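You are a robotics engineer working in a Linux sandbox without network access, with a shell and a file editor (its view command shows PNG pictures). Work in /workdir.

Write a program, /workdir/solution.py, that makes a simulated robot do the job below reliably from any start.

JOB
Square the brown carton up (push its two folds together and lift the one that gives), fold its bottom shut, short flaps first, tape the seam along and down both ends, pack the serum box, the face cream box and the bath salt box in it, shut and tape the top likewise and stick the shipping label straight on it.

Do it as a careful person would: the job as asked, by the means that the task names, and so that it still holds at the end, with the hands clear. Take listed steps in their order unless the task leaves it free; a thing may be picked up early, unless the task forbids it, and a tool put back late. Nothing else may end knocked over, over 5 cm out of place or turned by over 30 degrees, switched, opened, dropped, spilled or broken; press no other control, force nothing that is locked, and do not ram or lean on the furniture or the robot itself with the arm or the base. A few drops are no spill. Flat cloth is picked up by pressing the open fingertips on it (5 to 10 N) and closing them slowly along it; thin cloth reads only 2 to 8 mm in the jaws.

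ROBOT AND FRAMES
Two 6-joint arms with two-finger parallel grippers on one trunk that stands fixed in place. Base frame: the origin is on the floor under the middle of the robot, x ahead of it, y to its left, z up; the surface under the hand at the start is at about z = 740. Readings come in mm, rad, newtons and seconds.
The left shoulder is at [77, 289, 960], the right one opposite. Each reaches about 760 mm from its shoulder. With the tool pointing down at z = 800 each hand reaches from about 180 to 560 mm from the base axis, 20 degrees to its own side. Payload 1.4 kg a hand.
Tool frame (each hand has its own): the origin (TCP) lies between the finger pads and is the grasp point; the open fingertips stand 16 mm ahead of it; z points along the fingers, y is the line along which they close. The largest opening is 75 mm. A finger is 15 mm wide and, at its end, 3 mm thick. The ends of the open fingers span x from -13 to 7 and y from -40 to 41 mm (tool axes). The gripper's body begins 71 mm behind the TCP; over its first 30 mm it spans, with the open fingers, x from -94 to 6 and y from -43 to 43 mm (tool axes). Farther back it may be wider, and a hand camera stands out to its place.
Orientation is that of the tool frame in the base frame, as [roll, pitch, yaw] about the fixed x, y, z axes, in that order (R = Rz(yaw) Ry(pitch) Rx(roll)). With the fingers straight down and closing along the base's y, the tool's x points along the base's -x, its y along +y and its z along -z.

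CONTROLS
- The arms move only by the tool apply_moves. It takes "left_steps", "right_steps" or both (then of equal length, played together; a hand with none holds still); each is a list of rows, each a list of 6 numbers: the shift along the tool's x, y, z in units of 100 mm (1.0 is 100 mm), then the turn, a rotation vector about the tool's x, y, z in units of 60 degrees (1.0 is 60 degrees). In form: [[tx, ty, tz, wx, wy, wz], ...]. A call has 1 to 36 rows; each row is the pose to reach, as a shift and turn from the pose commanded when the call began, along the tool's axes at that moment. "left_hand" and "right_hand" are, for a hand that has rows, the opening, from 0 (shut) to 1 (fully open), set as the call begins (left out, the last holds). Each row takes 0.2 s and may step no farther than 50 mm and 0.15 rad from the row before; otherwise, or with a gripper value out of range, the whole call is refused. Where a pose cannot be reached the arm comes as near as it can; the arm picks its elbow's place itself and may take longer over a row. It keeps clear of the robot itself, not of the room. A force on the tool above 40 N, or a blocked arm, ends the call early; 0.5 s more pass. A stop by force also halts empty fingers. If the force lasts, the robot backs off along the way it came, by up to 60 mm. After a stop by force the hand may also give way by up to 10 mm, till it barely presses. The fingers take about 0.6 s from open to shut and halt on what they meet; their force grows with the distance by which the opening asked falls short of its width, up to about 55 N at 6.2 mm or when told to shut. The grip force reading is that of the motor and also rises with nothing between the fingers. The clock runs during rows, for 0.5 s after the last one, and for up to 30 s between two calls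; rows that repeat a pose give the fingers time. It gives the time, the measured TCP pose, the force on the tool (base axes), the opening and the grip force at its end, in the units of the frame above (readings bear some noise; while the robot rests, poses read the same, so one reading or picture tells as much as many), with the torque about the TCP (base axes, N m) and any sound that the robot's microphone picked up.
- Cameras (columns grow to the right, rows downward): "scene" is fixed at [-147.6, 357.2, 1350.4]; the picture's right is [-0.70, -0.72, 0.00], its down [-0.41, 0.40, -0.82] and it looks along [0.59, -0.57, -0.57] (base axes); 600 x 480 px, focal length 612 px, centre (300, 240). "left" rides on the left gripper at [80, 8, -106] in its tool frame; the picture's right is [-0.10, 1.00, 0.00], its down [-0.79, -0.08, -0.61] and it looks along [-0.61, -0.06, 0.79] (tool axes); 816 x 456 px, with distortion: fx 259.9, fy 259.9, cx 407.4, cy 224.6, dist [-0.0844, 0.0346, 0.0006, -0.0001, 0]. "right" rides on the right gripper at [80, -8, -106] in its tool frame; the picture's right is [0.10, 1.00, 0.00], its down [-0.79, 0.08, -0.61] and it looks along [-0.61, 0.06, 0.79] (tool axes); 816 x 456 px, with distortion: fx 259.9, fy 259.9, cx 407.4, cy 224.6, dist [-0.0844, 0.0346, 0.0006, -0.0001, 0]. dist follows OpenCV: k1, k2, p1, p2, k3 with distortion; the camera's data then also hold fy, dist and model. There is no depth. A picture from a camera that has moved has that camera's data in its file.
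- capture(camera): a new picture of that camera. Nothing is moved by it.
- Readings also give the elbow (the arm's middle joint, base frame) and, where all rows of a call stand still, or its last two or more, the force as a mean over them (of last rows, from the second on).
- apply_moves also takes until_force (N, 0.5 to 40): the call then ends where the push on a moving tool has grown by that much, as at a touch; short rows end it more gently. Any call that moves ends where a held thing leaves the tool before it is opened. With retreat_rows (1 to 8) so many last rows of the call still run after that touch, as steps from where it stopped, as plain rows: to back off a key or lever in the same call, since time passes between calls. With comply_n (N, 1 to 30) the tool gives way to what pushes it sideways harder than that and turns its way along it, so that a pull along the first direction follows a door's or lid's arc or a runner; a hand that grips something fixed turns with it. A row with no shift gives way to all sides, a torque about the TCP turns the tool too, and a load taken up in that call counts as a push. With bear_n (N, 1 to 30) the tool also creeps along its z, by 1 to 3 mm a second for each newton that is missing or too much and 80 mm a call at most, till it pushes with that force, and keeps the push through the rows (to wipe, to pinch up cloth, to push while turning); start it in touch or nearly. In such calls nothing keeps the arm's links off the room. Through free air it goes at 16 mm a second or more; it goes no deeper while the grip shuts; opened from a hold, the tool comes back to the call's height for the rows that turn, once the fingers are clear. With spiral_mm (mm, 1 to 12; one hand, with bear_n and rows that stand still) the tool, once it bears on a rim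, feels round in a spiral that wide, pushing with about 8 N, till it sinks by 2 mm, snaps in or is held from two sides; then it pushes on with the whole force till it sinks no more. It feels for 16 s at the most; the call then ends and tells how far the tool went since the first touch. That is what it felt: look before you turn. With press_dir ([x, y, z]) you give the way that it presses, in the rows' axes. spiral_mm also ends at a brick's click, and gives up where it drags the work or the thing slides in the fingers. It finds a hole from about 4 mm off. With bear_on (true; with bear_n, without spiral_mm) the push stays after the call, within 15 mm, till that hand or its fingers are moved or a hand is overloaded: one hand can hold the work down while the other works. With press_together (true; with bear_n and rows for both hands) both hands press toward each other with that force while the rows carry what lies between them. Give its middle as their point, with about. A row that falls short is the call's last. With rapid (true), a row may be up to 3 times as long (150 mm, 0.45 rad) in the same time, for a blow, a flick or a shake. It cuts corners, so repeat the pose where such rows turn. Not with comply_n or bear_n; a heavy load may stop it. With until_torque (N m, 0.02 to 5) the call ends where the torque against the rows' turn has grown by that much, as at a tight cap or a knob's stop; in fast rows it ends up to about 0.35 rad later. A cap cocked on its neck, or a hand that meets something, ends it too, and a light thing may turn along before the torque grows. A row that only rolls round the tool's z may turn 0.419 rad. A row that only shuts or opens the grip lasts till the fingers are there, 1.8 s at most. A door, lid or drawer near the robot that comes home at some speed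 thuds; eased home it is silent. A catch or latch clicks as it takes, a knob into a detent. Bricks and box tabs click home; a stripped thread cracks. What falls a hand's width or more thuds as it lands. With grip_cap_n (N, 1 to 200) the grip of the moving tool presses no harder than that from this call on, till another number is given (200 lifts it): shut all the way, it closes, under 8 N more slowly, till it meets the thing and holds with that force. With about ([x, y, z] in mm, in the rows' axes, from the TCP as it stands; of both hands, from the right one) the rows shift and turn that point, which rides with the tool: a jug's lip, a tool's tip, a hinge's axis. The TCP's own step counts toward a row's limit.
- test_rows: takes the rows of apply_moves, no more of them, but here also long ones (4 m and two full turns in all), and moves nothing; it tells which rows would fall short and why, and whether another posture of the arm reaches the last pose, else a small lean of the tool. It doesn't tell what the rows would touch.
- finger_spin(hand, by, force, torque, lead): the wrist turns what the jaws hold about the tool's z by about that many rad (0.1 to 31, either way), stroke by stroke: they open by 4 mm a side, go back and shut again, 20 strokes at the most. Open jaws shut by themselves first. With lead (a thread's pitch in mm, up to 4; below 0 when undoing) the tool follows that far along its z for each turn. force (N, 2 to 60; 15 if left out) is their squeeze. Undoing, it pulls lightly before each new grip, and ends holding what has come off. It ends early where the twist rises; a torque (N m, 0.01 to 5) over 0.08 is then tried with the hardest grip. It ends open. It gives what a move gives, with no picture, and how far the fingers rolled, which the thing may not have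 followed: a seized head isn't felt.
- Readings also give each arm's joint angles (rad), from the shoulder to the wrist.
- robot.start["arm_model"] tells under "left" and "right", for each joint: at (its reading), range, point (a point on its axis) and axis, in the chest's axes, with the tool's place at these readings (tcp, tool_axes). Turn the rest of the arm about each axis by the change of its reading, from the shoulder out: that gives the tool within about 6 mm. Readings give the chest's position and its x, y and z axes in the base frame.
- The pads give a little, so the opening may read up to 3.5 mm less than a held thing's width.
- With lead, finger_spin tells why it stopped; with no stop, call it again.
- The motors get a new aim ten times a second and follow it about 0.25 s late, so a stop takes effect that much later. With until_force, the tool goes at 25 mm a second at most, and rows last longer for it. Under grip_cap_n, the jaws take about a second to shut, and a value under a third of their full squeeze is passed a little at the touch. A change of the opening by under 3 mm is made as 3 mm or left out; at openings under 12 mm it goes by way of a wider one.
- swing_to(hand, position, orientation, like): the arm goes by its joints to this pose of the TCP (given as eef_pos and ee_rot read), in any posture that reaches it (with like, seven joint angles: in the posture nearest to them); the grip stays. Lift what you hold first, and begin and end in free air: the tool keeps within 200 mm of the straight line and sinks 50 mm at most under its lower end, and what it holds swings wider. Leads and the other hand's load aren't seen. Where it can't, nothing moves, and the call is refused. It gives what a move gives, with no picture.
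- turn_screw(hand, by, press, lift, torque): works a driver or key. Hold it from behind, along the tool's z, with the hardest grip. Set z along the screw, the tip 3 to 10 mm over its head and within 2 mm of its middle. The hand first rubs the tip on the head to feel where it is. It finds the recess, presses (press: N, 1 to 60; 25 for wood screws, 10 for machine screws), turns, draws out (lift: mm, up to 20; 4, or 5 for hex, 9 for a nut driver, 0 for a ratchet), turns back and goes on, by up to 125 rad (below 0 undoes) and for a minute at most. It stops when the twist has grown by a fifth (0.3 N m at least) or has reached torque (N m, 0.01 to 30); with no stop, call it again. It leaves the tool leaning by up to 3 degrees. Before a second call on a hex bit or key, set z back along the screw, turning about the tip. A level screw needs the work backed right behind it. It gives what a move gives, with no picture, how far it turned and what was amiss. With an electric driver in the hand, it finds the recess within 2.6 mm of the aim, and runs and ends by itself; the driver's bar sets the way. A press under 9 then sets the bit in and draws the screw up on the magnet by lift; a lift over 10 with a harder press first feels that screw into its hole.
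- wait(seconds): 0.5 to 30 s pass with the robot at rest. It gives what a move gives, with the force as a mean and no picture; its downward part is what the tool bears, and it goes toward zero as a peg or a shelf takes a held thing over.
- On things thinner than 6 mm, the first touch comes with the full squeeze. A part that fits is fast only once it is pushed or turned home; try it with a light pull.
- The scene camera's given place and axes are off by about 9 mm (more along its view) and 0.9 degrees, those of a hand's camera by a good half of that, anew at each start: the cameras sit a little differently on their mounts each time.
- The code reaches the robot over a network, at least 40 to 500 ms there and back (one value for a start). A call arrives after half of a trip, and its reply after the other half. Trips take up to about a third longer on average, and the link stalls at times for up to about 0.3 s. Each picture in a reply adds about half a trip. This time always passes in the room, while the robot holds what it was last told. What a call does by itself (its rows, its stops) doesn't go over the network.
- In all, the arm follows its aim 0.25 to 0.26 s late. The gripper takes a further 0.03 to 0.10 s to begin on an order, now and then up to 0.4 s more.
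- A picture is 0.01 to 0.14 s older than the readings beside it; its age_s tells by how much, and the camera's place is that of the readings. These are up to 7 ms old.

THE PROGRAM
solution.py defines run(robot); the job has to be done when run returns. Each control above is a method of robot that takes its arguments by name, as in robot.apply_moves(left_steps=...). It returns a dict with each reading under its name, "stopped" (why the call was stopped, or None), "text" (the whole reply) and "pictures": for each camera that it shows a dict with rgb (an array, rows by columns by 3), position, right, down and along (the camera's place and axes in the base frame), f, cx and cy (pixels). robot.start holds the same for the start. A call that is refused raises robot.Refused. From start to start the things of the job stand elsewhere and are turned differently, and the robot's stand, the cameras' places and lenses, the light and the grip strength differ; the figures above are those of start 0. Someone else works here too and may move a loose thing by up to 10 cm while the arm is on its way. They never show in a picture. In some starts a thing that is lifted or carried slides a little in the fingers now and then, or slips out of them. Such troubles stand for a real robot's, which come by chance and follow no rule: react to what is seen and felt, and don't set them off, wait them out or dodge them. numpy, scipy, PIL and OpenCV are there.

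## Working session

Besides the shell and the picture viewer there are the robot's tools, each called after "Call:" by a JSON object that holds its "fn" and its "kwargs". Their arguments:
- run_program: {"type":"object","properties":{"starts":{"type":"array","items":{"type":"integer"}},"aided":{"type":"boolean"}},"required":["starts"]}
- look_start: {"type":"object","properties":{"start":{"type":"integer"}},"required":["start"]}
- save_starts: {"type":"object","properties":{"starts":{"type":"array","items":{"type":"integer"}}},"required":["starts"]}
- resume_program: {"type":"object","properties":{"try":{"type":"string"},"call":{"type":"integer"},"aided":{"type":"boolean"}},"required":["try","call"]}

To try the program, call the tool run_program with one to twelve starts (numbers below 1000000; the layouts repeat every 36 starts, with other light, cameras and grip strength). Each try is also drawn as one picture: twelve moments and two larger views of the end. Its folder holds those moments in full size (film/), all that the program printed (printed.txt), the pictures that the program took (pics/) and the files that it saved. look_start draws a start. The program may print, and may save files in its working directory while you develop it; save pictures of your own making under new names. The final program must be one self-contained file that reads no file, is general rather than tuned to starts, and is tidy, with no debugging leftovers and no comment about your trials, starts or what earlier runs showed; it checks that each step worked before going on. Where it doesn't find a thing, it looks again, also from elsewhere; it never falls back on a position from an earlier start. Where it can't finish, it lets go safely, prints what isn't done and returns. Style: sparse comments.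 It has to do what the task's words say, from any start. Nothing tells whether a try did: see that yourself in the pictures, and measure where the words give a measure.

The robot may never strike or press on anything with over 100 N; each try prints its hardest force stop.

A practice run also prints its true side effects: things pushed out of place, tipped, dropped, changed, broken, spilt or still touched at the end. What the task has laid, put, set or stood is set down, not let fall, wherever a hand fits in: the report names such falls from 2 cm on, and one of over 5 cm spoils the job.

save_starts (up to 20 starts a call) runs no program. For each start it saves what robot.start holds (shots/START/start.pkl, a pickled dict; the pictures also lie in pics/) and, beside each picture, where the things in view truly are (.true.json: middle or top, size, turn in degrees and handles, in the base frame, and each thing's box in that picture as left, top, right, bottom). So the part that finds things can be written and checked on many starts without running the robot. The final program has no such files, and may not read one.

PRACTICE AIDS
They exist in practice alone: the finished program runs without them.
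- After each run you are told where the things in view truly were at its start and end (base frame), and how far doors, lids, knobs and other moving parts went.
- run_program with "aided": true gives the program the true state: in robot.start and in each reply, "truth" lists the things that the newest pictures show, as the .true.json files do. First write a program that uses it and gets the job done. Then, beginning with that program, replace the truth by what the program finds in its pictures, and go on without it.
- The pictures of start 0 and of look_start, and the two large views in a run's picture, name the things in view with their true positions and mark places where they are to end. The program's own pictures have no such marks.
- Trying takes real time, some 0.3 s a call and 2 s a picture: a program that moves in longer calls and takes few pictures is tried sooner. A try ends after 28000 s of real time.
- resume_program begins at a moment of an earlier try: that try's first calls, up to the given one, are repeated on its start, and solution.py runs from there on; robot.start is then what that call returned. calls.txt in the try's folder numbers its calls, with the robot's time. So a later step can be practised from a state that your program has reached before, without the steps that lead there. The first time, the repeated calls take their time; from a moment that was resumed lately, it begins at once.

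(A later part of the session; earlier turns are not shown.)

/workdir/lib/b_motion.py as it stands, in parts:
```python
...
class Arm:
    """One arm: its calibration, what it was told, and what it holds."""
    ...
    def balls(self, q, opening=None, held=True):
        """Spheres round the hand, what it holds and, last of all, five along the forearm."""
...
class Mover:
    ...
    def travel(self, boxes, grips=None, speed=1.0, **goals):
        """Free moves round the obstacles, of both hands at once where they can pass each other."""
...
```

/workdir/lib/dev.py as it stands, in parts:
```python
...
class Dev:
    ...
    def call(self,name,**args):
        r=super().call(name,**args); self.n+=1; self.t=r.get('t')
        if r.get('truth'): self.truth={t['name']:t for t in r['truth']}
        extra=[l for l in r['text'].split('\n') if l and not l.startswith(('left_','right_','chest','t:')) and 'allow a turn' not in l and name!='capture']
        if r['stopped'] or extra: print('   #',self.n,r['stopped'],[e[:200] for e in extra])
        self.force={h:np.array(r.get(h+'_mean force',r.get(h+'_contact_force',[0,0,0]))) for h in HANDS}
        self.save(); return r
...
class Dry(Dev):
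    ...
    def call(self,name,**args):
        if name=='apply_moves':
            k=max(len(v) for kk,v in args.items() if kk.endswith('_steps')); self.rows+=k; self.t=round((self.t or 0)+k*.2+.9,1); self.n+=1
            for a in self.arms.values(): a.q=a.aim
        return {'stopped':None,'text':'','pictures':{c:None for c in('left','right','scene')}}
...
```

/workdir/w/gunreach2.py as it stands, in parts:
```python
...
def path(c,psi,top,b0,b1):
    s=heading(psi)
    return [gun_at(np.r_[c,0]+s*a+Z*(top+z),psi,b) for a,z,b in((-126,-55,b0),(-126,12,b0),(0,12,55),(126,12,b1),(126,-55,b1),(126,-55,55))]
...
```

```bash
cd /workdir; cp solution.py w/exp_label.py; cat > solution.py <<'E'
import sys; sys.path.insert(0,'/workdir/lib')
from dev import *
from g_pack import *
VIEWS=np.radians([[-18, 8, 90, 77, 88, -18], [48, -7, 147, 45, 145, -54], [15, 44, 69, 69, 125, -108], [19, 2, 125, 33, 59, -100], [-53, 3, 141, 49, 27, 103], [5, 43, 74, 64, 55, 109], [27, -7, 155, -26, 88, 99], [3, 14, 80, 64, 91, 3], [28, 17, 79, 73, 96, 28],
 [25,35,95,25,110,40],[-10,25,100,35,70,-40]])
def run(robot):
    m=Mover(robot); out=[]
    boxes=[box([600,0,740],np.eye(3),[430,1200,100]),box([900,0,900],np.eye(3),[280,1200,200])]
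    for h in HANDS: out.append(dict(h=h,q={k:a.q for k,a in m.arms.items()},pic=robot.start['pictures'][h],truth=robot.start['truth'],o=m.arms[h].opening))
    for q in VIEWS:
        m.travel(boxes,**{h:fk(h,q) for h in HANDS})
        for h in HANDS:
            q0=m.arms[h].q; r=m.call('capture',camera=h)
            out.append(dict(h=h,q0=q0,q={k:a.q for k,a in m.arms.items()},pic=r['pictures'][h],truth=r['truth'],o=m.arms[h].opening,t=r.get('t')))
    pickle.dump(out,open('views.pkl','wb'))
E
python - <<'E'
import sys; sys.path.insert(0,'/workdir'); 
from solution import *
for q in VIEWS:
    a=Arm('right'); B=a.balls(q,75); print(fk('right',q)[:3,3].round(),(B[:,2]-B[:,3]).min(),(B[:,0]+B[:,3]).max(),(B[:,1]+B[:,3]).max())
for s in range(36):
    st=pickle.load(open(f'/workdir/shots/{s}/start.pkl','rb')); print(s,np.round(st['left_eef_pos']),np.round(st['right_eef_pos']),end=' | ' if s%2==0 else '\n')
E
```

```text
[ 331. -396. 1003.] 986.5178 418.03845 -262.53415
[ 279. -291.  935.] 870.5799 320.53012 -111.85712
[ 537. -306.  923.] 897.5636 590.6669 -136.9213
[ 375. -140.  902.] 870.03436 436.0661 -76.52018
[ 321. -368.  950.] 871.26935 353.74442 -272.0072
[ 504. -131.  909.] 883.7208 569.72705 -108.72026
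[371. -86. 925.] 883.2112 408.2782 -35.972794
[ 441. -281. 1020.] 1002.05206 509.83002 -218.2209
[ 372. -131. 1002.] 984.8264 452.71387 -67.74756
[ 497. -129.  833.] 814.38965 568.29596 -59.49084
[ 476. -343.  871.] 852.43677 561.4601 -259.79596
0 [318. 100. 958.] [ 319. -232. 1004.] | 1 [267. 455. 955.] [ 349. -183.  957.]
2 [304. 387. 955.] [ 279. -278.  993.] | 3 [306. 388. 956.] [ 299. -257. 1020.]
4 [313. 358. 956.] [ 287. -270.  999.] | 5 [330. 220. 958.] [ 306. -129.  989.]
6 [310. 372. 954.] [ 297. -326.  956.] | 7 [293. 418. 954.] [ 284. -175. 1021.]
8 [ 252.  479. 1015.] [ 317. -103.  983.] | 9 [ 306.  132. 1004.] [ 310. -124.  957.]
10 [ 283.  432. 1009.] [ 340. -194.  957.] | 11 [309. 375. 980.] [ 294. -326.  956.]
12 [272. 450. 993.] [ 250. -109. 1017.] | 13 [290. 422. 954.] [ 344. -192.  957.]
14 [305. 388. 953.] [ 374. -282.  957.] | 15 [293. 413. 954.] [ 333. -210.  957.]
16 [282. 431. 996.] [ 325. -223.  956.] | 17 [ 290.  426. 1002.] [ 314. -237.  956.]
18 [ 287.  171. 1001.] [322. -81. 958.] | 19 [ 270.  452. 1009.] [ 303. -141.  979.]
20 [294. 409. 956.] [ 312. -240. 1010.] | 21 [279. 438. 978.] [ 353. -175.  957.]
22 [ 266.  457. 1011.] [ 296. -153. 1005.] | 23 [308. 377. 956.] [ 359. -292.  957.]
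24 [305. 140. 957.] [ 302. -140.  957.] | 25 [305. 382. 954.] [ 304. -326.  989.]
26 [295. 410. 955.] [ 324. -226. 1008.] | 27 [351. 184. 957.] [ 255. -100. 1022.]
28 [301. 148. 995.] [262. -81. 995.] | 29 [298. 408. 993.] [ 313. -284.  956.]
30 [291. 262. 956.] [266. -57. 957.] | 31 [291. 418. 954.] [ 322. -227.  957.]
32 [346. 192. 957.] [320. -97. 958.] | 33 [290. 422. 984.] [ 280. -182. 1017.]
34 [300. 401. 953.] [ 316. -236.  957.] | 35 [292. 415. 954.] [ 342. -250.  981.]
```

```bash
cd /workdir; sed -i 's/\[25,35,95,25,110,40\],\[-10,25,100,35,70,-40\]/[25,21,98,28,110,40],[-10,18,102,35,70,-40]/' solution.py; python - <<'E'
import sys; sys.path.insert(0,'/workdir'); 
from solution import *
for q in VIEWS[-2:]:
    a=Arm('right'); B=a.balls(q,75); print(fk('right',q)[:3,3].round(),(B[:,2]-B[:,3]).min(),(B[:,0]+B[:,3]).max(),(B[:,1]+B[:,3]).max())
E
```

```text
[ 490. -133.  921.] 898.6028 549.04865 -65.87432
[ 474. -342.  909.] 890.1943 551.7407 -258.08948
```

Call:
{"fn": "run_program", "kwargs": {"starts": [0,1,3,4,6,9,11,17,22,23,30,32], "aided": true}}

```text
start 0: the program ran to its end; ended at 35 s after 34 calls; force stops 0; side effects: none; picture: runs/075_start0/film.png
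truly, at the start (base frame, mm): serum box middle [303.0, 140.0, 759.0], turned 93.0 degrees; brown carton inside top [438.0, -170.0, 818.0], turned -131.0 degrees; face cream box middle [441.0, 138.0, 760.0], turned -84.0 degrees; bath salt box middle [458.0, 38.0, 756.0], turned -47.0 degrees; shipping label middle [581.0, 53.0, 815.0], turned -98.0 degrees; brown carton back bottom flap middle [306.0, -254.0, 751.0], turned to 0.0 degrees (shut 90.0, open 0.0); brown carton right bottom flap middle [286.0, -283.0, 744.0], turned to -0.0 degrees (shut 90.0, open 0.0); brown carton back wall middle [373.0, -313.0, 751.0], turned to 178.0 degrees (shut 90.0, open 0.0); brown carton front bottom flap middle [404.0, -141.0, 742.0], turned to 0.0 degrees (shut 90.0, open 0.0); brown carton left bottom flap middle [430.0, -117.0, 748.0], turned to 0.0 degrees (shut 90.0, open 0.0); brown carton back top flap middle [440.0, -371.0, 751.0], turned to 0.0 degrees (shut 90.0, open 0.0); brown carton left wall middle [494.0, -173.0, 748.0], turned to 2.0 degrees (shut 90.0, open 0.0); brown carton front top flap middle [538.0, -258.0, 742.0], turned to 0.0 degrees (shut 90.0, open 0.0); label feeder middle [606.0, 49.0, 777.0], turned -98.0 degrees; brown carton left top flap middle [558.0, -228.0, 748.0], turned to 0.0 degrees (shut 90.0, open 0.0); pink pyjama shorts middle [671.0, 284.0, 781.0], its own corners (two of the hem, then the upper outer ends) [[627.0, 299.0, 745.0], [635.0, 188.0, 746.0], [748.0, 184.0, 745.0], [770.0, 313.0, 747.0]], the middle of its top edge [699.0, 218.0, 745.0], 17% lying open
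truly, at the end (base frame, mm): brown carton middle [471.0, -199.0, 742.0], turned -131.0 degrees; serum box middle [303.0, 140.0, 759.0], turned 93.0 degrees; brown carton inside top [438.0, -170.0, 818.0], turned -131.0 degrees; face cream box middle [441.0, 138.0, 760.0], turned -84.0 degrees; bath salt box middle [458.0, 38.0, 756.0], turned -47.0 degrees; shipping label middle [581.0, 53.0, 815.0], turned -98.0 degrees; brown carton back top flap middle [440.0, -371.0, 751.0], turned to 0.0 degrees (shut 90.0, open 0.0); brown carton back wall middle [373.0, -313.0, 751.0], turned to 178.0 degrees (shut 90.0, open 0.0); brown carton front top flap middle [538.0, -258.0, 742.0], turned to 0.0 degrees (shut 90.0, open 0.0); brown carton left top flap middle [558.0, -228.0, 748.0], turned to 0.0 degrees (shut 90.0, open 0.0); brown carton left wall middle [494.0, -173.0, 748.0], turned to 2.0 degrees (shut 90.0, open 0.0); brown carton back bottom flap middle [306.0, -254.0, 751.0], turned to 0.0 degrees (shut 90.0, open 0.0); pink pyjama shorts middle [671.0, 284.0, 781.0], its own corners (two of the hem, then the upper outer ends) [[627.0, 299.0, 745.0], [635.0, 188.0, 746.0], [748.0, 184.0, 745.0], [770.0, 313.0, 747.0]], the middle of its top edge [699.0, 218.0, 745.0], 17% lying open; brown carton right bottom flap middle [286.0, -283.0, 744.0], turned to -0.0 degrees (shut 90.0, open 0.0); brown carton front bottom flap middle [404.0, -141.0, 742.0], turned to 0.0 degrees (shut 90.0, open 0.0); washing basket middle [675.0, 264.0, 780.0], turned -90.0 degrees
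truly, parts that move: brown carton back bottom flap turns from 90 (shut) to 0 (open) degrees: 0 at the start, 0 to 0 on the way, 0 at the end; brown carton right bottom flap turns from 90 (shut) to 0 (open) degrees: -0 at the start, -0 to -0 on the way, -0 at the end; brown carton back wall turns from 90 (shut) to 0 (open) degrees: 178 at the start, 178 to 178 on the way, 178 at the end; brown carton front bottom flap turns from 90 (shut) to 0 (open) degrees: 0 at the start, 0 to 0 on the way, 0 at the end; brown carton left bottom flap turns from 90 (shut) to 0 (open) degrees: 0 at the start, 0 to 0 on the way, 0 at the end; brown carton back top flap turns from 90 (shut) to 0 (open) degrees: 0 at the start, 0 to 0 on the way, 0 at the end; brown carton left wall turns from 90 (shut) to 0 (open) degrees: 2 at the start, 2 to 2 on the way, 2 at the end; brown carton front top flap turns from 90 (shut) to 0 (open) degrees: 0 at the start, 0 to 0 on the way, 0 at the end

start 1: the program ran to its end; ended at 39 s after 34 calls; force stops 0; side effects: none; picture: runs/075_start1/film.png
truly, at the start (base frame, mm): brown carton middle [495.0, -163.0, 742.0], turned -113.0 degrees; serum box middle [397.0, 130.0, 759.0], turned 49.0 degrees; brown carton inside top [454.0, -146.0, 818.0], turned -113.0 degrees; face cream box middle [464.0, 243.0, 760.0], turned -100.0 degrees; bath salt box middle [500.0, 99.0, 756.0], turned 76.0 degrees; shipping label middle [662.0, 141.0, 815.0], turned -75.0 degrees; brown carton back bottom flap middle [356.0, -267.0, 751.0], turned to 0.0 degrees (shut 90.0, open 0.0); brown carton front bottom flap middle [413.0, -129.0, 742.0], turned to 0.0 degrees (shut 90.0, open 0.0); brown carton right bottom flap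 middle [346.0, -301.0, 744.0], turned to -0.0 degrees (shut 90.0, open 0.0); brown carton left bottom flap middle [430.0, -98.0, 748.0], turned to 0.0 degrees (shut 90.0, open 0.0); brown carton back wall middle [438.0, -301.0, 751.0], turned to 178.0 degrees (shut 90.0, open 0.0); brown carton left wall middle [509.0, -131.0, 748.0], turned to 2.0 degrees (shut 90.0, open 0.0); brown carton back top flap middle [520.0, -335.0, 751.0], turned to 0.0 degrees (shut 90.0, open 0.0); brown carton front top flap middle [577.0, -197.0, 742.0], turned to 0.0 degrees (shut 90.0, open 0.0); brown carton left top flap middle [587.0, -163.0, 748.0], turned to 0.0 degrees (shut 90.0, open 0.0); red tape gun middle [493.0, -529.0, 769.0], turned 16.0 degrees
truly, at the end (base frame, mm): brown carton middle [495.0, -163.0, 742.0], turned -113.0 degrees; serum box middle [397.0, 130.0, 759.0], turned 49.0 degrees; brown carton inside top [454.0, -146.0, 818.0], turned -113.0 degrees; face cream box middle [464.0, 243.0, 760.0], turned -100.0 degrees; bath salt box middle [500.0, 99.0, 756.0], turned 76.0 degrees; shipping label middle [662.0, 141.0, 815.0], turned -75.0 degrees; brown carton back wall middle [438.0, -301.0, 751.0], turned to 178.0 degrees (shut 90.0, open 0.0); brown carton back top flap middle [520.0, -335.0, 751.0], turned to 0.0 degrees (shut 90.0, open 0.0); brown carton right top flap middle [503.0, -366.0, 744.0], turned to -0.0 degrees (shut 90.0, open 0.0); brown carton back bottom flap middle [356.0, -267.0, 751.0], turned to 0.0 degrees (shut 90.0, open 0.0); brown carton right bottom flap middle [346.0, -301.0, 744.0], turned to -0.0 degrees (shut 90.0, open 0.0); red tape gun middle [493.0, -529.0, 769.0], turned 16.0 degrees; brown carton front top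 flap middle [577.0, -197.0, 742.0], turned to 0.0 degrees (shut 90.0, open 0.0); brown carton left top flap middle [587.0, -163.0, 748.0], turned to 0.0 degrees (shut 90.0, open 0.0); brown carton left wall middle [509.0, -131.0, 748.0], turned to 2.0 degrees (shut 90.0, open 0.0); brown carton front bottom flap middle [413.0, -129.0, 742.0], turned to 0.0 degrees (shut 90.0, open 0.0)
truly, parts that move: brown carton back bottom flap turns from 90 (shut) to 0 (open) degrees: 0 at the start, 0 to 0 on the way, 0 at the end; brown carton front bottom flap turns from 90 (shut) to 0 (open) degrees: 0 at the start, 0 to 0 on the way, 0 at the end; brown carton right bottom flap turns from 90 (shut) to 0 (open) degrees: -0 at the start, -0 to -0 on the way, -0 at the end; brown carton left bottom flap turns from 90 (shut) to 0 (open) degrees: 0 at the start, 0 to 0 on the way, 0 at the end; brown carton back wall turns from 90 (shut) to 0 (open) degrees: 178 at the start, 178 to 178 on the way, 178 at the end; brown carton left wall turns from 90 (shut) to 0 (open) degrees: 2 at the start, 2 to 2 on the way, 2 at the end; brown carton back top flap turns from 90 (shut) to 0 (open) degrees: 0 at the start, 0 to 0 on the way, 0 at the end; brown carton front top flap turns from 90 (shut) to 0 (open) degrees: 0 at the start, 0 to 0 on the way, 0 at the end

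start 3: the program ran to its end; ended at 46 s after 34 calls; force stops 0; side effects: none; picture: runs/075_start3/film.png
truly, at the start (base frame, mm): brown carton middle [448.0, -308.0, 742.0], turned -5.0 degrees; serum box middle [369.0, 27.0, 759.0], turned 62.0 degrees; brown carton inside top [444.0, -352.0, 818.0], turned -5.0 degrees; face cream box middle [437.0, 141.0, 760.0], turned -103.0 degrees; bath salt box middle [490.0, 12.0, 756.0], turned -32.0 degrees; shipping label middle [622.0, 46.0, 815.0], turned -113.0 degrees; brown carton left wall middle [413.0, -305.0, 748.0], turned to 2.0 degrees (shut 90.0, open 0.0); brown carton left top flap middle [421.0, -220.0, 748.0], turned to 0.0 degrees (shut 90.0, open 0.0); brown carton left bottom flap middle [405.0, -389.0, 748.0], turned to 0.0 degrees (shut 90.0, open 0.0); brown carton front top flap middle [456.0, -219.0, 742.0], turned to 0.0 degrees (shut 90.0, open 0.0); brown carton front bottom flap middle [439.0, -396.0, 742.0], turned to 0.0 degrees (shut 90.0, open 0.0); brown carton back wall middle [597.0, -322.0, 751.0], turned to 178.0 degrees (shut 90.0, open 0.0); brown carton back top flap middle [605.0, -233.0, 751.0], turned to 0.0 degrees (shut 90.0, open 0.0); brown carton back bottom flap middle [589.0, -410.0, 751.0], turned to 0.0 degrees (shut 90.0, open 0.0); brown carton right top flap middle [640.0, -241.0, 744.0], turned to -0.0 degrees (shut 90.0, open 0.0)
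truly, at the end (base frame, mm): brown carton middle [448.0, -308.0, 742.0], turned -5.0 degrees; serum box middle [369.0, 27.0, 759.0], turned 62.0 degrees; brown carton inside top [444.0, -352.0, 818.0], turned -5.0 degrees; face cream box middle [437.0, 141.0, 760.0], turned -103.0 degrees; bath salt box middle [490.0, 12.0, 756.0], turned -32.0 degrees; shipping label middle [622.0, 46.0, 815.0], turned -113.0 degrees; brown carton left wall middle [413.0, -305.0, 748.0], turned to 2.0 degrees (shut 90.0, open 0.0); brown carton front bottom flap middle [439.0, -396.0, 742.0], turned to 0.0 degrees (shut 90.0, open 0.0); brown carton left bottom flap middle [405.0, -389.0, 748.0], turned to 0.0 degrees (shut 90.0, open 0.0); brown carton back wall middle [597.0, -322.0, 751.0], turned to 178.0 degrees (shut 90.0, open 0.0); brown carton front top flap middle [456.0, -219.0, 742.0], turned to 0.0 degrees (shut 90.0, open 0.0); brown carton left top flap middle [421.0, -220.0, 748.0], turned to 0.0 degrees (shut 90.0, open 0.0); brown carton back bottom flap middle [589.0, -410.0, 751.0], turned to 0.0 degrees (shut 90.0, open 0.0); brown carton back top flap middle [605.0, -233.0, 751.0], turned to 0.0 degrees (shut 90.0, open 0.0); brown carton right top flap middle [640.0, -241.0, 744.0], turned to -0.0 degrees (shut 90.0, open 0.0); pink pyjama shorts middle [721.0, 284.0, 781.0], its own corners (two of the hem, then the upper outer ends) [[677.0, 299.0, 745.0], [685.0, 188.0, 746.0], [798.0, 184.0, 745.0], [820.0, 313.0, 747.0]], the middle of its top edge [749.0, 218.0, 745.0], 17% lying open
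truly, parts that move: brown carton left wall turns from 90 (shut) to 0 (open) degrees: 2 at the start, 2 to 2 on the way, 2 at the end; brown carton left top flap turns from 90 (shut) to 0 (open) degrees: 0 at the start, 0 to 0 on the way, 0 at the end; brown carton left bottom flap turns from 90 (shut) to 0 (open) degrees: 0 at the start, 0 to 0 on the way, 0 at the end; brown carton front top flap turns from 90 (shut) to 0 (open) degrees: 0 at the start, 0 to 0 on the way, 0 at the end; brown carton front bottom flap turns from 90 (shut) to 0 (open) degrees: 0 at the start, 0 to 0 on the way, 0 at the end; brown carton back wall turns from 90 (shut) to 0 (open) degrees: 178 at the start, 178 to 178 on the way, 178 at the end; brown carton back top flap turns from 90 (shut) to 0 (open) degrees: 0 at the start, 0 to 0 on the way, 0 at the end; brown carton back bottom flap turns from 90 (shut) to 0 (open) degrees: 0 at the start, 0 to 0 on the way, 0 at the end

start 4: the program ran to its end; ended at 41 s after 34 calls; force stops 0; side effects: none; picture: runs/075_start4/film.png
truly, at the start (base frame, mm): brown carton middle [407.0, -317.0, 742.0], turned -90.0 degrees; serum box middle [255.0, -20.0, 759.0], turned -150.0 degrees; brown carton inside top [362.0, -317.0, 818.0], turned -90.0 degrees; face cream box middle [351.0, 81.0, 760.0], turned -93.0 degrees; bath salt box middle [383.0, -69.0, 756.0], turned -45.0 degrees; shipping label middle [523.0, -61.0, 815.0], turned -92.0 degrees; brown carton left bottom flap middle [322.0, -282.0, 748.0], turned to 0.0 degrees (shut 90.0, open 0.0); brown carton front bottom flap middle [318.0, -317.0, 742.0], turned to 0.0 degrees (shut 90.0, open 0.0); brown carton left wall middle [407.0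, -282.0, 748.0], turned to 2.0 degrees (shut 90.0, open 0.0); brown carton back bottom flap middle [319.0, -467.0, 751.0], turned to 0.0 degrees (shut 90.0, open 0.0); brown carton left top flap middle [492.0, -282.0, 748.0], turned to 0.0 degrees (shut 90.0, open 0.0); brown carton front top flap middle [496.0, -317.0, 742.0], turned to 0.0 degrees (shut 90.0, open 0.0); brown carton back wall middle [407.0, -467.0, 751.0], turned to 178.0 degrees (shut 90.0, open 0.0); brown carton right bottom flap middle [323.0, -502.0, 744.0], turned to -0.0 degrees (shut 90.0, open 0.0); face oil bottle middle [600.0, 455.0, 777.0], turned -90.0 degrees; brown carton right wall middle [408.0, -502.0, 744.0], turned to 2.0 degrees (shut 90.0, open 0.0)
truly, at the end (base frame, mm): brown carton middle [407.0, -317.0, 742.0], turned -90.0 degrees; serum box middle [255.0, -20.0, 759.0], turned -150.0 degrees; brown carton inside top [362.0, -317.0, 818.0], turned -90.0 degrees; face cream box middle [351.0, 81.0, 760.0], turned -93.0 degrees; bath salt box middle [383.0, -69.0, 756.0], turned -45.0 degrees; shipping label middle [523.0, -61.0, 815.0], turned -92.0 degrees; brown carton front top flap middle [496.0, -317.0, 742.0], turned to 0.0 degrees (shut 90.0, open 0.0); brown carton left top flap middle [492.0, -282.0, 748.0], turned to 0.0 degrees (shut 90.0, open 0.0); brown carton left wall middle [407.0, -282.0, 748.0], turned to 2.0 degrees (shut 90.0, open 0.0); brown carton back top flap middle [496.0, -467.0, 751.0], turned to 0.0 degrees (shut 90.0, open 0.0); brown carton back wall middle [407.0, -467.0, 751.0], turned to 178.0 degrees (shut 90.0, open 0.0); brown carton left bottom flap middle [322.0, -282.0, 748.0], turned to 0.0 degrees (shut 90.0, open 0.0);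 brown carton front bottom flap middle [318.0, -317.0, 742.0], turned to 0.0 degrees (shut 90.0, open 0.0); face oil bottle middle [600.0, 455.0, 777.0], turned -90.0 degrees; pink pyjama shorts middle [621.0, 234.0, 781.0], its own corners (two of the hem, then the upper outer ends) [[577.0, 249.0, 745.0], [585.0, 138.0, 746.0], [698.0, 134.0, 745.0], [720.0, 263.0, 747.0]], the middle of its top edge [649.0, 168.0, 745.0], 17% lying open; brown carton right top flap middle [492.0, -502.0, 744.0], turned to -0.0 degrees (shut 90.0, open 0.0)
truly, parts that move: brown carton left bottom flap turns from 90 (shut) to 0 (open) degrees: 0 at the start, 0 to 0 on the way, 0 at the end; brown carton front bottom flap turns from 90 (shut) to 0 (open) degrees: 0 at the start, 0 to 0 on the way, 0 at the end; brown carton left wall turns from 90 (shut) to 0 (open) degrees: 2 at the start, 2 to 2 on the way, 2 at the end; brown carton back bottom flap turns from 90 (shut) to 0 (open) degrees: 0 at the start, 0 to 0 on the way, 0 at the end; brown carton left top flap turns from 90 (shut) to 0 (open) degrees: 0 at the start, 0 to 0 on the way, 0 at the end; brown carton front top flap turns from 90 (shut) to 0 (open) degrees: 0 at the start, 0 to 0 on the way, 0 at the end; brown carton back wall turns from 90 (shut) to 0 (open) degrees: 178 at the start, 178 to 178 on the way, 178 at the end; brown carton right bottom flap turns from 90 (shut) to 0 (open) degrees: -0 at the start, -0 to -0 on the way, -0 at the end

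start 6: the program ran to its end; ended at 42 s after 34 calls; force stops 0; side effects: none; picture: runs/075_start6/film.png
truly, at the start (base frame, mm): brown carton middle [420.0, -288.0, 742.0], turned -68.0 degrees; serum box middle [251.0, -30.0, 759.0], turned -71.0 degrees; brown carton inside top [378.0, -305.0, 818.0], turned -68.0 degrees; face cream box middle [363.0, 91.0, 760.0], turned -85.0 degrees; bath salt box middle [391.0, -33.0, 756.0], turned -39.0 degrees; shipping label middle [528.0, -23.0, 815.0], turned -90.0 degrees; brown carton left bottom flap middle [328.0, -287.0, 748.0], turned to 0.0 degrees (shut 90.0, open 0.0); brown carton front bottom flap middle [337.0, -321.0, 742.0], turned to 0.0 degrees (shut 90.0, open 0.0); brown carton left wall middle [407.0, -256.0, 748.0], turned to 2.0 degrees (shut 90.0, open 0.0); brown carton back bottom flap middle [393.0, -460.0, 751.0], turned to 0.0 degrees (shut 90.0, open 0.0); brown carton back wall middle [475.0, -427.0, 751.0], turned to 178.0 degrees (shut 90.0, open 0.0); brown carton left top flap middle [486.0, -224.0, 748.0], turned to 0.0 degrees (shut 90.0, open 0.0); brown carton front top flap middle [502.0, -255.0, 742.0], turned to 0.0 degrees (shut 90.0, open 0.0); brown carton back top flap middle [558.0, -394.0, 751.0], turned to 0.0 degrees (shut 90.0, open 0.0); face oil bottle middle [600.0, 455.0, 777.0], turned -90.0 degrees; red tape gun middle [435.0, -605.0, 769.0], turned -14.0 degrees
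truly, at the end (base frame, mm): brown carton middle [420.0, -288.0, 742.0], turned -68.0 degrees; serum box middle [251.0, -30.0, 759.0], turned -71.0 degrees; brown carton inside top [378.0, -305.0, 818.0], turned -68.0 degrees; face cream box middle [363.0, 91.0, 760.0], turned -85.0 degrees; bath salt box middle [391.0, -33.0, 756.0], turned -39.0 degrees; shipping label middle [528.0, -23.0, 815.0], turned -90.0 degrees; brown carton back wall middle [475.0, -427.0, 751.0], turned to 178.0 degrees (shut 90.0, open 0.0); brown carton back top flap middle [558.0, -394.0, 751.0], turned to 0.0 degrees (shut 90.0, open 0.0); brown carton front top flap middle [502.0, -255.0, 742.0], turned to 0.0 degrees (shut 90.0, open 0.0); brown carton left wall middle [407.0, -256.0, 748.0], turned to 2.0 degrees (shut 90.0, open 0.0); brown carton left top flap middle [486.0, -224.0, 748.0], turned to 0.0 degrees (shut 90.0, open 0.0); brown carton back bottom flap middle [393.0, -460.0, 751.0], turned to 0.0 degrees (shut 90.0, open 0.0); brown carton front bottom flap middle [337.0, -321.0, 742.0], turned to 0.0 degrees (shut 90.0, open 0.0); face oil bottle middle [600.0, 455.0, 777.0], turned -90.0 degrees; brown carton left bottom flap middle [328.0, -287.0, 748.0], turned to 0.0 degrees (shut 90.0, open 0.0); pink pyjama shorts middle [621.0, 234.0, 781.0], its own corners (two of the hem, then the upper outer ends) [[577.0, 249.0, 745.0], [585.0, 138.0, 746.0], [698.0, 134.0, 745.0], [720.0, 263.0, 747.0]], the middle of its top edge [649.0, 168.0, 745.0], 17% lying open
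truly, parts that move: brown carton left bottom flap turns from 90 (shut) to 0 (open) degrees: 0 at the start, 0 to 0 on the way, 0 at the end; brown carton front bottom flap turns from 90 (shut) to 0 (open) degrees: 0 at the start, 0 to 0 on the way, 0 at the end; brown carton left wall turns from 90 (shut) to 0 (open) degrees: 2 at the start, 2 to 2 on the way, 2 at the end; brown carton back bottom flap turns from 90 (shut) to 0 (open) degrees: 0 at the start, 0 to 0 on the way, 0 at the end; brown carton back wall turns from 90 (shut) to 0 (open) degrees: 178 at the start, 178 to 178 on the way, 178 at the end; brown carton left top flap turns from 90 (shut) to 0 (open) degrees: 0 at the start, 0 to 0 on the way, 0 at the end; brown carton front top flap turns from 90 (shut) to 0 (open) degrees: 0 at the start, 0 to 0 on the way, 0 at the end; brown carton back top flap turns from 90 (shut) to 0 (open) degrees: 0 at the start, 0 to 0 on the way, 0 at the end

start 9: the program ran to its end; ended at 45 s after 34 calls; force stops 0; side effects: none; picture: runs/075_start9/film.png
truly, at the start (base frame, mm): serum box middle [347.0, 237.0, 759.0], turned -84.0 degrees; brown carton inside top [475.0, -135.0, 818.0], turned -79.0 degrees; face cream box middle [484.0, 285.0, 760.0], turned -66.0 degrees; bath salt box middle [449.0, 166.0, 756.0], turned 58.0 degrees; shipping label middle [617.0, 127.0, 815.0], turned -56.0 degrees; brown carton left bottom flap middle [429.0, -109.0, 748.0], turned to 0.0 degrees (shut 90.0, open 0.0); brown carton front bottom flap middle [432.0, -144.0, 742.0], turned to 0.0 degrees (shut 90.0, open 0.0); brown carton left wall middle [512.0, -92.0, 748.0], turned to 2.0 degrees (shut 90.0, open 0.0); brown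 carton back bottom flap middle [460.0, -291.0, 751.0], turned to 0.0 degrees (shut 90.0, open 0.0); brown carton right bottom flap middle [471.0, -325.0, 744.0], turned to -0.0 degrees (shut 90.0, open 0.0); brown carton back wall middle [548.0, -274.0, 751.0], turned to 178.0 degrees (shut 90.0, open 0.0); brown carton left top flap middle [595.0, -76.0, 748.0], turned to 0.0 degrees (shut 90.0, open 0.0); brown carton front top flap middle [606.0, -110.0, 742.0], turned to 0.0 degrees (shut 90.0, open 0.0); label feeder middle [639.0, 141.0, 777.0], turned -56.0 degrees; brown carton back top flap middle [635.0, -257.0, 751.0], turned to 0.0 degrees (shut 90.0, open 0.0)
truly, at the end (base frame, mm): brown carton middle [519.0, -127.0, 742.0], turned -79.0 degrees; serum box middle [347.0, 237.0, 759.0], turned -84.0 degrees; brown carton inside top [475.0, -135.0, 818.0], turned -79.0 degrees; face cream box middle [484.0, 285.0, 760.0], turned -66.0 degrees; bath salt box middle [449.0, 166.0, 756.0], turned 58.0 degrees; shipping label middle [617.0, 127.0, 815.0], turned -56.0 degrees; brown carton right bottom flap middle [471.0, -325.0, 744.0], turned to -0.0 degrees (shut 90.0, open 0.0); brown carton back bottom flap middle [460.0, -291.0, 751.0], turned to 0.0 degrees (shut 90.0, open 0.0); brown carton back wall middle [548.0, -274.0, 751.0], turned to 178.0 degrees (shut 90.0, open 0.0); red tape gun middle [524.0, -491.0, 769.0], turned 15.0 degrees; brown carton back top flap middle [635.0, -257.0, 751.0], turned to 0.0 degrees (shut 90.0, open 0.0); brown carton front bottom flap middle [432.0, -144.0, 742.0], turned to 0.0 degrees (shut 90.0, open 0.0); label feeder middle [639.0, 141.0, 777.0], turned -56.0 degrees; brown carton left bottom flap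 middle [429.0, -109.0, 748.0], turned to 0.0 degrees (shut 90.0, open 0.0); pink pyjama shorts middle [721.0, 434.0, 781.0], its own corners (two of the hem, then the upper outer ends) [[677.0, 449.0, 745.0], [685.0, 338.0, 746.0], [798.0, 334.0, 745.0], [820.0, 463.0, 747.0]], the middle of its top edge [749.0, 368.0, 745.0], 17% lying open; washing basket middle [725.0, 414.0, 780.0], turned -90.0 degrees
truly, parts that move: brown carton left bottom flap turns from 90 (shut) to 0 (open) degrees: 0 at the start, 0 to 0 on the way, 0 at the end; brown carton front bottom flap turns from 90 (shut) to 0 (open) degrees: 0 at the start, 0 to 0 on the way, 0 at the end; brown carton left wall turns from 90 (shut) to 0 (open) degrees: 2 at the start, 2 to 2 on the way, 2 at the end; brown carton back bottom flap turns from 90 (shut) to 0 (open) degrees: 0 at the start, 0 to 0 on the way, 0 at the end; brown carton right bottom flap turns from 90 (shut) to 0 (open) degrees: -0 at the start, -0 to -0 on the way, -0 at the end; brown carton back wall turns from 90 (shut) to 0 (open) degrees: 178 at the start, 178 to 178 on the way, 178 at the end; brown carton left top flap turns from 90 (shut) to 0 (open) degrees: 0 at the start, 0 to 0 on the way, 0 at the end; brown carton front top flap turns from 90 (shut) to 0 (open) degrees: 0 at the start, 0 to 0 on the way, 0 at the end

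start 11: the program ran to its end; ended at 41 s after 34 calls; force stops 0; side effects: none; picture: runs/075_start11/film.png
truly, at the start (base frame, mm): brown carton middle [468.0, -340.0, 742.0], turned -116.0 degrees; serum box middle [324.0, 59.0, 759.0], turned 73.0 degrees; brown carton inside top [427.0, -321.0, 818.0], turned -116.0 degrees; face cream box middle [434.0, 89.0, 760.0], turned -93.0 degrees; bath salt box middle [380.0, -77.0, 756.0], turned 102.0 degrees; shipping label middle [607.0, -38.0, 815.0], turned -77.0 degrees; brown carton front bottom flap middle [387.0, -302.0, 742.0], turned to 0.0 degrees (shut 90.0, open 0.0); brown carton back bottom flap middle [323.0, -437.0, 751.0], turned to 0.0 degrees (shut 90.0, open 0.0); brown carton left bottom flap middle [406.0, -272.0, 748.0], turned to 0.0 degrees (shut 90.0, open 0.0); brown carton back wall middle [403.0, -475.0, 751.0], turned to 178.0 degrees (shut 90.0, open 0.0); brown carton left wall middle [483.0, -308.0, 748.0], turned to 2.0 degrees (shut 90.0, open 0.0); brown carton front top flap middle [548.0, -378.0, 742.0], turned to 0.0 degrees (shut 90.0, open 0.0); brown carton back top flap middle [483.0, -514.0, 751.0], turned to 0.0 degrees (shut 90.0, open 0.0); brown carton left top flap middle [559.0, -345.0, 748.0], turned to 0.0 degrees (shut 90.0, open 0.0); face oil bottle middle [650.0, 455.0, 777.0], turned -90.0 degrees; wrapped face soap middle [645.0, 540.0, 759.0], turned -90.0 degrees
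truly, at the end (base frame, mm): brown carton middle [468.0, -340.0, 742.0], turned -116.0 degrees; serum box middle [324.0, 59.0, 759.0], turned 73.0 degrees; brown carton inside top [427.0, -321.0, 818.0], turned -116.0 degrees; face cream box middle [434.0, 89.0, 760.0], turned -93.0 degrees; bath salt box middle [380.0, -77.0, 756.0], turned 102.0 degrees; shipping label middle [607.0, -38.0, 815.0], turned -77.0 degrees; brown carton left wall middle [483.0, -308.0, 748.0], turned to 2.0 degrees (shut 90.0, open 0.0); brown carton left top flap middle [559.0, -345.0, 748.0], turned to 0.0 degrees (shut 90.0, open 0.0); brown carton left bottom flap middle [406.0, -272.0, 748.0], turned to 0.0 degrees (shut 90.0, open 0.0); brown carton front top flap middle [548.0, -378.0, 742.0], turned to 0.0 degrees (shut 90.0, open 0.0); brown carton front bottom flap middle [387.0, -302.0, 742.0], turned to 0.0 degrees (shut 90.0, open 0.0); brown carton back wall middle [403.0, -475.0, 751.0], turned to 178.0 degrees (shut 90.0, open 0.0); brown carton back top flap middle [483.0, -514.0, 751.0], turned to 0.0 degrees (shut 90.0, open 0.0); brown carton back bottom flap middle [323.0, -437.0, 751.0], turned to 0.0 degrees (shut 90.0, open 0.0); face oil bottle middle [650.0, 455.0, 777.0], turned -90.0 degrees; pink pyjama shorts middle [671.0, 234.0, 781.0], its own corners (two of the hem, then the upper outer ends) [[627.0, 249.0, 745.0], [635.0, 138.0, 746.0], [748.0, 134.0, 745.0], [770.0, 263.0, 747.0]], the middle of its top edge [699.0, 168.0, 745.0], 17% lying open
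truly, parts that move: brown carton front bottom flap turns from 90 (shut) to 0 (open) degrees: 0 at the start, 0 to 0 on the way, 0 at the end; brown carton back bottom flap turns from 90 (shut) to 0 (open) degrees: 0 at the start, 0 to 0 on the way, 0 at the end; brown carton left bottom flap turns from 90 (shut) to 0 (open) degrees: 0 at the start, 0 to 0 on the way, 0 at the end; brown carton back wall turns from 90 (shut) to 0 (open) degrees: 178 at the start, 178 to 178 on the way, 178 at the end; brown carton left wall turns from 90 (shut) to 0 (open) degrees: 2 at the start, 2 to 2 on the way, 2 at the end; brown carton front top flap turns from 90 (shut) to 0 (open) degrees: 0 at the start, 0 to 0 on the way, 0 at the end; brown carton back top flap turns from 90 (shut) to 0 (open) degrees: 0 at the start, 0 to 0 on the way, 0 at the end; brown carton left top flap turns from 90 (shut) to 0 (open) degrees: 0 at the start, 0 to 0 on the way, 0 at the end

start 17: the program ran to its end; ended at 46 s after 34 calls; force stops 0; side effects: none; picture: runs/075_start17/film.png
truly, at the start (base frame, mm): brown carton middle [457.0, -237.0, 742.0], turned -59.0 degrees; serum box middle [391.0, 189.0, 759.0], turned 104.0 degrees; brown carton inside top [419.0, -260.0, 818.0], turned -59.0 degrees; face cream box middle [471.0, 187.0, 760.0], turned -85.0 degrees; bath salt box middle [507.0, 77.0, 756.0], turned 80.0 degrees; shipping label middle [635.0, 59.0, 815.0], turned -66.0 degrees; brown carton left bottom flap middle [366.0, -251.0, 748.0], turned to 0.0 degrees (shut 90.0, open 0.0); brown carton front bottom flap middle [381.0, -283.0, 742.0], turned to 0.0 degrees (shut 90.0, open 0.0); brown carton left wall middle [439.0,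 -207.0, 748.0], turned to 2.0 degrees (shut 90.0, open 0.0); brown carton left top flap middle [511.0, -163.0, 748.0], turned to 0.0 degrees (shut 90.0, open 0.0); brown carton back bottom flap middle [458.0, -412.0, 751.0], turned to 0.0 degrees (shut 90.0, open 0.0); brown carton front top flap middle [533.0, -191.0, 742.0], turned to 0.0 degrees (shut 90.0, open 0.0); brown carton back wall middle [534.0, -366.0, 751.0], turned to 178.0 degrees (shut 90.0, open 0.0); brown carton back top flap middle [610.0, -320.0, 751.0], turned to 0.0 degrees (shut 90.0, open 0.0)
truly, at the end (base frame, mm): brown carton middle [457.0, -237.0, 742.0], turned -59.0 degrees; serum box middle [391.0, 189.0, 759.0], turned 104.0 degrees; brown carton inside top [419.0, -260.0, 818.0], turned -59.0 degrees; face cream box middle [471.0, 187.0, 760.0], turned -85.0 degrees; bath salt box middle [507.0, 77.0, 756.0], turned 80.0 degrees; shipping label middle [635.0, 59.0, 815.0], turned -66.0 degrees; brown carton back wall middle [534.0, -366.0, 751.0], turned to 178.0 degrees (shut 90.0, open 0.0); brown carton back bottom flap middle [458.0, -412.0, 751.0], turned to 0.0 degrees (shut 90.0, open 0.0); brown carton front bottom flap middle [381.0, -283.0, 742.0], turned to 0.0 degrees (shut 90.0, open 0.0); brown carton left bottom flap middle [366.0, -251.0, 748.0], turned to 0.0 degrees (shut 90.0, open 0.0); brown carton left wall middle [439.0, -207.0, 748.0], turned to 2.0 degrees (shut 90.0, open 0.0); brown carton back top flap middle [610.0, -320.0, 751.0], turned to 0.0 degrees (shut 90.0, open 0.0); brown carton front top flap middle [533.0, -191.0, 742.0], turned to 0.0 degrees (shut 90.0, open 0.0); brown carton left top flap middle [511.0, -163.0, 748.0], turned to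 0.0 degrees (shut 90.0, open 0.0); pink pyjama shorts middle [721.0, 334.0, 781.0], its own corners (two of the hem, then the upper outer ends) [[677.0, 349.0, 745.0], [685.0, 238.0, 746.0], [798.0, 234.0, 745.0], [820.0, 363.0, 747.0]], the middle of its top edge [749.0, 268.0, 745.0], 17% lying open; red tape gun middle [509.0, -600.0, 769.0], turned 27.0 degrees
truly, parts that move: brown carton left bottom flap turns from 90 (shut) to 0 (open) degrees: 0 at the start, 0 to 0 on the way, 0 at the end; brown carton front bottom flap turns from 90 (shut) to 0 (open) degrees: 0 at the start, 0 to 0 on the way, 0 at the end; brown carton left wall turns from 90 (shut) to 0 (open) degrees: 2 at the start, 2 to 2 on the way, 2 at the end; brown carton left top flap turns from 90 (shut) to 0 (open) degrees: 0 at the start, 0 to 0 on the way, 0 at the end; brown carton back bottom flap turns from 90 (shut) to 0 (open) degrees: 0 at the start, 0 to 0 on the way, 0 at the end; brown carton front top flap turns from 90 (shut) to 0 (open) degrees: 0 at the start, 0 to 0 on the way, 0 at the end; brown carton back wall turns from 90 (shut) to 0 (open) degrees: 178 at the start, 178 to 178 on the way, 178 at the end; brown carton back top flap turns from 90 (shut) to 0 (open) degrees: 0 at the start, 0 to 0 on the way, 0 at the end

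start 22: the program ran to its end; ended at 45 s after 34 calls; force stops 0; side effects: none; picture: runs/075_start22/film.png
truly, at the start (base frame, mm): brown carton middle [469.0, -143.0, 742.0], turned -54.0 degrees; serum box middle [394.0, 191.0, 759.0], turned -93.0 degrees; brown carton inside top [433.0, -168.0, 818.0], turned -54.0 degrees; face cream box middle [477.0, 242.0, 760.0], turned -99.0 degrees; bath salt box middle [469.0, 122.0, 756.0], turned -96.0 degrees; shipping label middle [635.0, 152.0, 815.0], turned -85.0 degrees; brown carton left bottom flap middle [380.0, -163.0, 748.0], turned to 0.0 degrees (shut 90.0, open 0.0); brown carton front bottom flap middle [397.0, -194.0, 742.0], turned to 0.0 degrees (shut 90.0, open 0.0); brown carton left wall middle [449.0, -114.0, 748.0], turned to 2.0 degrees (shut 90.0, open 0.0); brown carton left top flap middle [518.0, -65.0, 748.0], turned to 0.0 degrees (shut 90.0, open 0.0); brown carton back bottom flap middle [484.0, -316.0, 751.0], turned to 0.0 degrees (shut 90.0, open 0.0); brown carton front top flap middle [541.0, -91.0, 742.0], turned to 0.0 degrees (shut 90.0, open 0.0); brown carton back wall middle [556.0, -265.0, 751.0], turned to 178.0 degrees (shut 90.0, open 0.0); brown carton back top flap middle [629.0, -213.0, 751.0], turned to 0.0 degrees (shut 90.0, open 0.0)
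truly, at the end (base frame, mm): brown carton middle [469.0, -143.0, 742.0], turned -54.0 degrees; serum box middle [394.0, 191.0, 759.0], turned -93.0 degrees; brown carton inside top [433.0, -168.0, 818.0], turned -54.0 degrees; face cream box middle [477.0, 242.0, 760.0], turned -99.0 degrees; bath salt box middle [469.0, 122.0, 756.0], turned -96.0 degrees; shipping label middle [635.0, 152.0, 815.0], turned -85.0 degrees; brown carton back bottom flap middle [484.0, -316.0, 751.0], turned to 0.0 degrees (shut 90.0, open 0.0); brown carton right bottom flap middle [508.0, -342.0, 744.0], turned to -0.0 degrees (shut 90.0, open 0.0); brown carton back wall middle [556.0, -265.0, 751.0], turned to 178.0 degrees (shut 90.0, open 0.0); brown carton front bottom flap middle [397.0, -194.0, 742.0], turned to 0.0 degrees (shut 90.0, open 0.0); brown carton left bottom flap middle [380.0, -163.0, 748.0], turned to 0.0 degrees (shut 90.0, open 0.0); brown carton back top flap middle [629.0, -213.0, 751.0], turned to 0.0 degrees (shut 90.0, open 0.0); pink pyjama shorts middle [721.0, 384.0, 781.0], its own corners (two of the hem, then the upper outer ends) [[677.0, 399.0, 745.0], [685.0, 288.0, 746.0], [798.0, 284.0, 745.0], [820.0, 413.0, 747.0]], the middle of its top edge [749.0, 318.0, 745.0], 17% lying open; brown carton left wall middle [449.0, -114.0, 748.0], turned to 2.0 degrees (shut 90.0, open 0.0); red tape gun middle [532.0, -570.0, 769.0], turned -6.0 degrees; washing basket middle [725.0, 364.0, 780.0], turned -90.0 degrees
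truly, parts that move: brown carton left bottom flap turns from 90 (shut) to 0 (open) degrees: 0 at the start, 0 to 0 on the way, 0 at the end; brown carton front bottom flap turns from 90 (shut) to 0 (open) degrees: 0 at the start, 0 to 0 on the way, 0 at the end; brown carton left wall turns from 90 (shut) to 0 (open) degrees: 2 at the start, 2 to 2 on the way, 2 at the end; brown carton left top flap turns from 90 (shut) to 0 (open) degrees: 0 at the start, 0 to 0 on the way, 0 at the end; brown carton back bottom flap turns from 90 (shut) to 0 (open) degrees: 0 at the start, 0 to 0 on the way, 0 at the end; brown carton front top flap turns from 90 (shut) to 0 (open) degrees: 0 at the start, 0 to 0 on the way, 0 at the end; brown carton back wall turns from 90 (shut) to 0 (open) degrees: 178 at the start, 178 to 178 on the way, 178 at the end; brown carton back top flap turns from 90 (shut) to 0 (open) degrees: 0 at the start, 0 to 0 on the way, 0 at the end

start 23: the program ran to its end; ended at 42 s after 34 calls; force stops 0; side effects: none; picture: runs/075_start23/film.png
truly, at the start (base frame, mm): brown carton middle [335.0, -254.0, 742.0], turned -57.0 degrees; serum box middle [238.0, 44.0, 759.0], turned -89.0 degrees; brown carton inside top [298.0, -278.0, 818.0], turned -57.0 degrees; face cream box middle [399.0, 90.0, 760.0], turned -87.0 degrees; bath salt box middle [406.0, -37.0, 756.0], turned 45.0 degrees; shipping label middle [530.0, -1.0, 815.0], turned -69.0 degrees; brown carton left wall middle [316.0, -225.0, 748.0], turned to 2.0 degrees (shut 90.0, open 0.0); brown carton back wall middle [416.0, -380.0, 751.0], turned to 178.0 degrees (shut 90.0, open 0.0); brown carton front bottom flap middle [260.0, -302.0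, 742.0], turned to 0.0 degrees (shut 90.0, open 0.0); brown carton front top flap middle [410.0, -206.0, 742.0], turned to 0.0 degrees (shut 90.0, open 0.0); brown carton left bottom flap middle [245.0, -271.0, 748.0], turned to 0.0 degrees (shut 90.0, open 0.0); brown carton left top flap middle [387.0, -179.0, 748.0], turned to 0.0 degrees (shut 90.0, open 0.0); brown carton back bottom flap middle [341.0, -428.0, 751.0], turned to 0.0 degrees (shut 90.0, open 0.0); brown carton back top flap middle [491.0, -332.0, 751.0], turned to 0.0 degrees (shut 90.0, open 0.0); face oil bottle middle [600.0, 455.0, 777.0], turned -90.0 degrees; wrapped face soap middle [595.0, 540.0, 759.0], turned -90.0 degrees
truly, at the end (base frame, mm): brown carton middle [335.0, -254.0, 742.0], turned -57.0 degrees; serum box middle [238.0, 44.0, 759.0], turned -89.0 degrees; brown carton inside top [298.0, -278.0, 818.0], turned -57.0 degrees; face cream box middle [399.0, 90.0, 760.0], turned -87.0 degrees; bath salt box middle [406.0, -37.0, 756.0], turned 45.0 degrees; shipping label middle [530.0, -1.0, 815.0], turned -69.0 degrees; brown carton back top flap middle [491.0, -332.0, 751.0], turned to 0.0 degrees (shut 90.0, open 0.0); brown carton right top flap middle [507.0, -364.0, 744.0], turned to -0.0 degrees (shut 90.0, open 0.0); brown carton back wall middle [416.0, -380.0, 751.0], turned to 178.0 degrees (shut 90.0, open 0.0); brown carton back bottom flap middle [341.0, -428.0, 751.0], turned to 0.0 degrees (shut 90.0, open 0.0); face oil bottle middle [600.0, 455.0, 777.0], turned -90.0 degrees; brown carton front top flap middle [410.0, -206.0, 742.0], turned to 0.0 degrees (shut 90.0, open 0.0); pink pyjama shorts middle [621.0, 234.0, 781.0], its own corners (two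 of the hem, then the upper outer ends) [[577.0, 249.0, 745.0], [585.0, 138.0, 746.0], [698.0, 134.0, 745.0], [720.0, 263.0, 747.0]], the middle of its top edge [649.0, 168.0, 745.0], 17% lying open; brown carton left top flap middle [387.0, -179.0, 748.0], turned to 0.0 degrees (shut 90.0, open 0.0); washing basket middle [625.0, 214.0, 780.0], turned -90.0 degrees; brown carton left wall middle [316.0, -225.0, 748.0], turned to 2.0 degrees (shut 90.0, open 0.0)
truly, parts that move: brown carton left wall turns from 90 (shut) to 0 (open) degrees: 2 at the start, 2 to 2 on the way, 2 at the end; brown carton back wall turns from 90 (shut) to 0 (open) degrees: 178 at the start, 178 to 178 on the way, 178 at the end; brown carton front bottom flap turns from 90 (shut) to 0 (open) degrees: 0 at the start, 0 to 0 on the way, 0 at the end; brown carton front top flap turns from 90 (shut) to 0 (open) degrees: 0 at the start, 0 to 0 on the way, 0 at the end; brown carton left bottom flap turns from 90 (shut) to 0 (open) degrees: 0 at the start, 0 to 0 on the way, 0 at the end; brown carton left top flap turns from 90 (shut) to 0 (open) degrees: 0 at the start, 0 to 0 on the way, 0 at the end; brown carton back bottom flap turns from 90 (shut) to 0 (open) degrees: 0 at the start, 0 to 0 on the way, 0 at the end; brown carton back top flap turns from 90 (shut) to 0 (open) degrees: 0 at the start, 0 to 0 on the way, 0 at the end

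start 30: the program ran to its end; ended at 37 s after 34 calls; force stops 0; side effects: none; picture: runs/075_start30/film.png
truly, at the start (base frame, mm): brown carton middle [394.0, -6.0, 742.0], turned -91.0 degrees; serum box middle [321.0, 291.0, 759.0], turned 89.0 degrees; brown carton inside top [350.0, -5.0, 818.0], turned -91.0 degrees; face cream box middle [415.0, 295.0, 760.0], turned -89.0 degrees; bath salt box middle [412.0, 183.0, 756.0], turned 152.0 degrees; shipping label middle [576.0, 180.0, 815.0], turned -110.0 degrees; brown carton front bottom flap middle [305.0, -4.0, 742.0], turned to 0.0 degrees (shut 90.0, open 0.0); brown carton left bottom flap middle [310.0, 31.0, 748.0], turned to 0.0 degrees (shut 90.0, open 0.0); brown carton back bottom flap middle [302.0, -154.0, 751.0], turned to 0.0 degrees (shut 90.0, open 0.0); brown carton right bottom flap middle [305.0, -189.0, 744.0], turned to -0.0 degrees (shut 90.0, open 0.0); brown carton left wall middle [395.0, 29.0, 748.0], turned to 2.0 degrees (shut 90.0, open 0.0); brown carton back wall middle [391.0, -156.0, 751.0], turned to 178.0 degrees (shut 90.0, open 0.0); brown carton right wall middle [390.0, -191.0, 744.0], turned to 2.0 degrees (shut 90.0, open 0.0); brown carton front top flap middle [483.0, -8.0, 742.0], turned to 0.0 degrees (shut 90.0, open 0.0); brown carton left top flap middle [480.0, 27.0, 748.0], turned to 0.0 degrees (shut 90.0, open 0.0); brown carton back top flap middle [480.0, -158.0, 751.0], turned to 0.0 degrees (shut 90.0, open 0.0)
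truly, at the end (base frame, mm): brown carton middle [394.0, -6.0, 742.0], turned -91.0 degrees; serum box middle [321.0, 291.0, 759.0], turned 89.0 degrees; brown carton inside top [350.0, -5.0, 818.0], turned -91.0 degrees; face cream box middle [415.0, 295.0, 760.0], turned -89.0 degrees; bath salt box middle [412.0, 183.0, 756.0], turned 152.0 degrees; shipping label middle [576.0, 180.0, 815.0], turned -110.0 degrees; red tape gun middle [504.0, -480.0, 769.0], turned 20.0 degrees; brown carton right top flap middle [475.0, -193.0, 744.0], turned to -0.0 degrees (shut 90.0, open 0.0); brown carton right wall middle [390.0, -191.0, 744.0], turned to 2.0 degrees (shut 90.0, open 0.0); brown carton back top flap middle [480.0, -158.0, 751.0], turned to 0.0 degrees (shut 90.0, open 0.0); pink pyjama shorts middle [671.0, 434.0, 781.0], its own corners (two of the hem, then the upper outer ends) [[627.0, 449.0, 745.0], [635.0, 338.0, 746.0], [748.0, 334.0, 745.0], [770.0, 463.0, 747.0]], the middle of its top edge [699.0, 368.0, 745.0], 17% lying open; label feeder middle [600.0, 171.0, 777.0], turned -110.0 degrees; brown carton back wall middle [391.0, -156.0, 751.0], turned to 178.0 degrees (shut 90.0, open 0.0); washing basket middle [675.0, 414.0, 780.0], turned -90.0 degrees; brown carton right bottom flap middle [305.0, -189.0, 744.0], turned to -0.0 degrees (shut 90.0, open 0.0); brown carton back bottom flap middle [302.0, -154.0, 751.0], turned to 0.0 degrees (shut 90.0, open 0.0)
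truly, parts that move: brown carton front bottom flap turns from 90 (shut) to 0 (open) degrees: 0 at the start, 0 to 0 on the way, 0 at the end; brown carton left bottom flap turns from 90 (shut) to 0 (open) degrees: 0 at the start, 0 to 0 on the way, 0 at the end; brown carton back bottom flap turns from 90 (shut) to 0 (open) degrees: 0 at the start, 0 to 0 on the way, 0 at the end; brown carton right bottom flap turns from 90 (shut) to 0 (open) degrees: -0 at the start, -0 to -0 on the way, -0 at the end; brown carton left wall turns from 90 (shut) to 0 (open) degrees: 2 at the start, 2 to 2 on the way, 2 at the end; brown carton back wall turns from 90 (shut) to 0 (open) degrees: 178 at the start, 178 to 178 on the way, 178 at the end; brown carton right wall turns from 90 (shut) to 0 (open) degrees: 2 at the start, 2 to 2 on the way, 2 at the end; brown carton front top flap turns from 90 (shut) to 0 (open) degrees: 0 at the start, 0 to 0 on the way, 0 at the end

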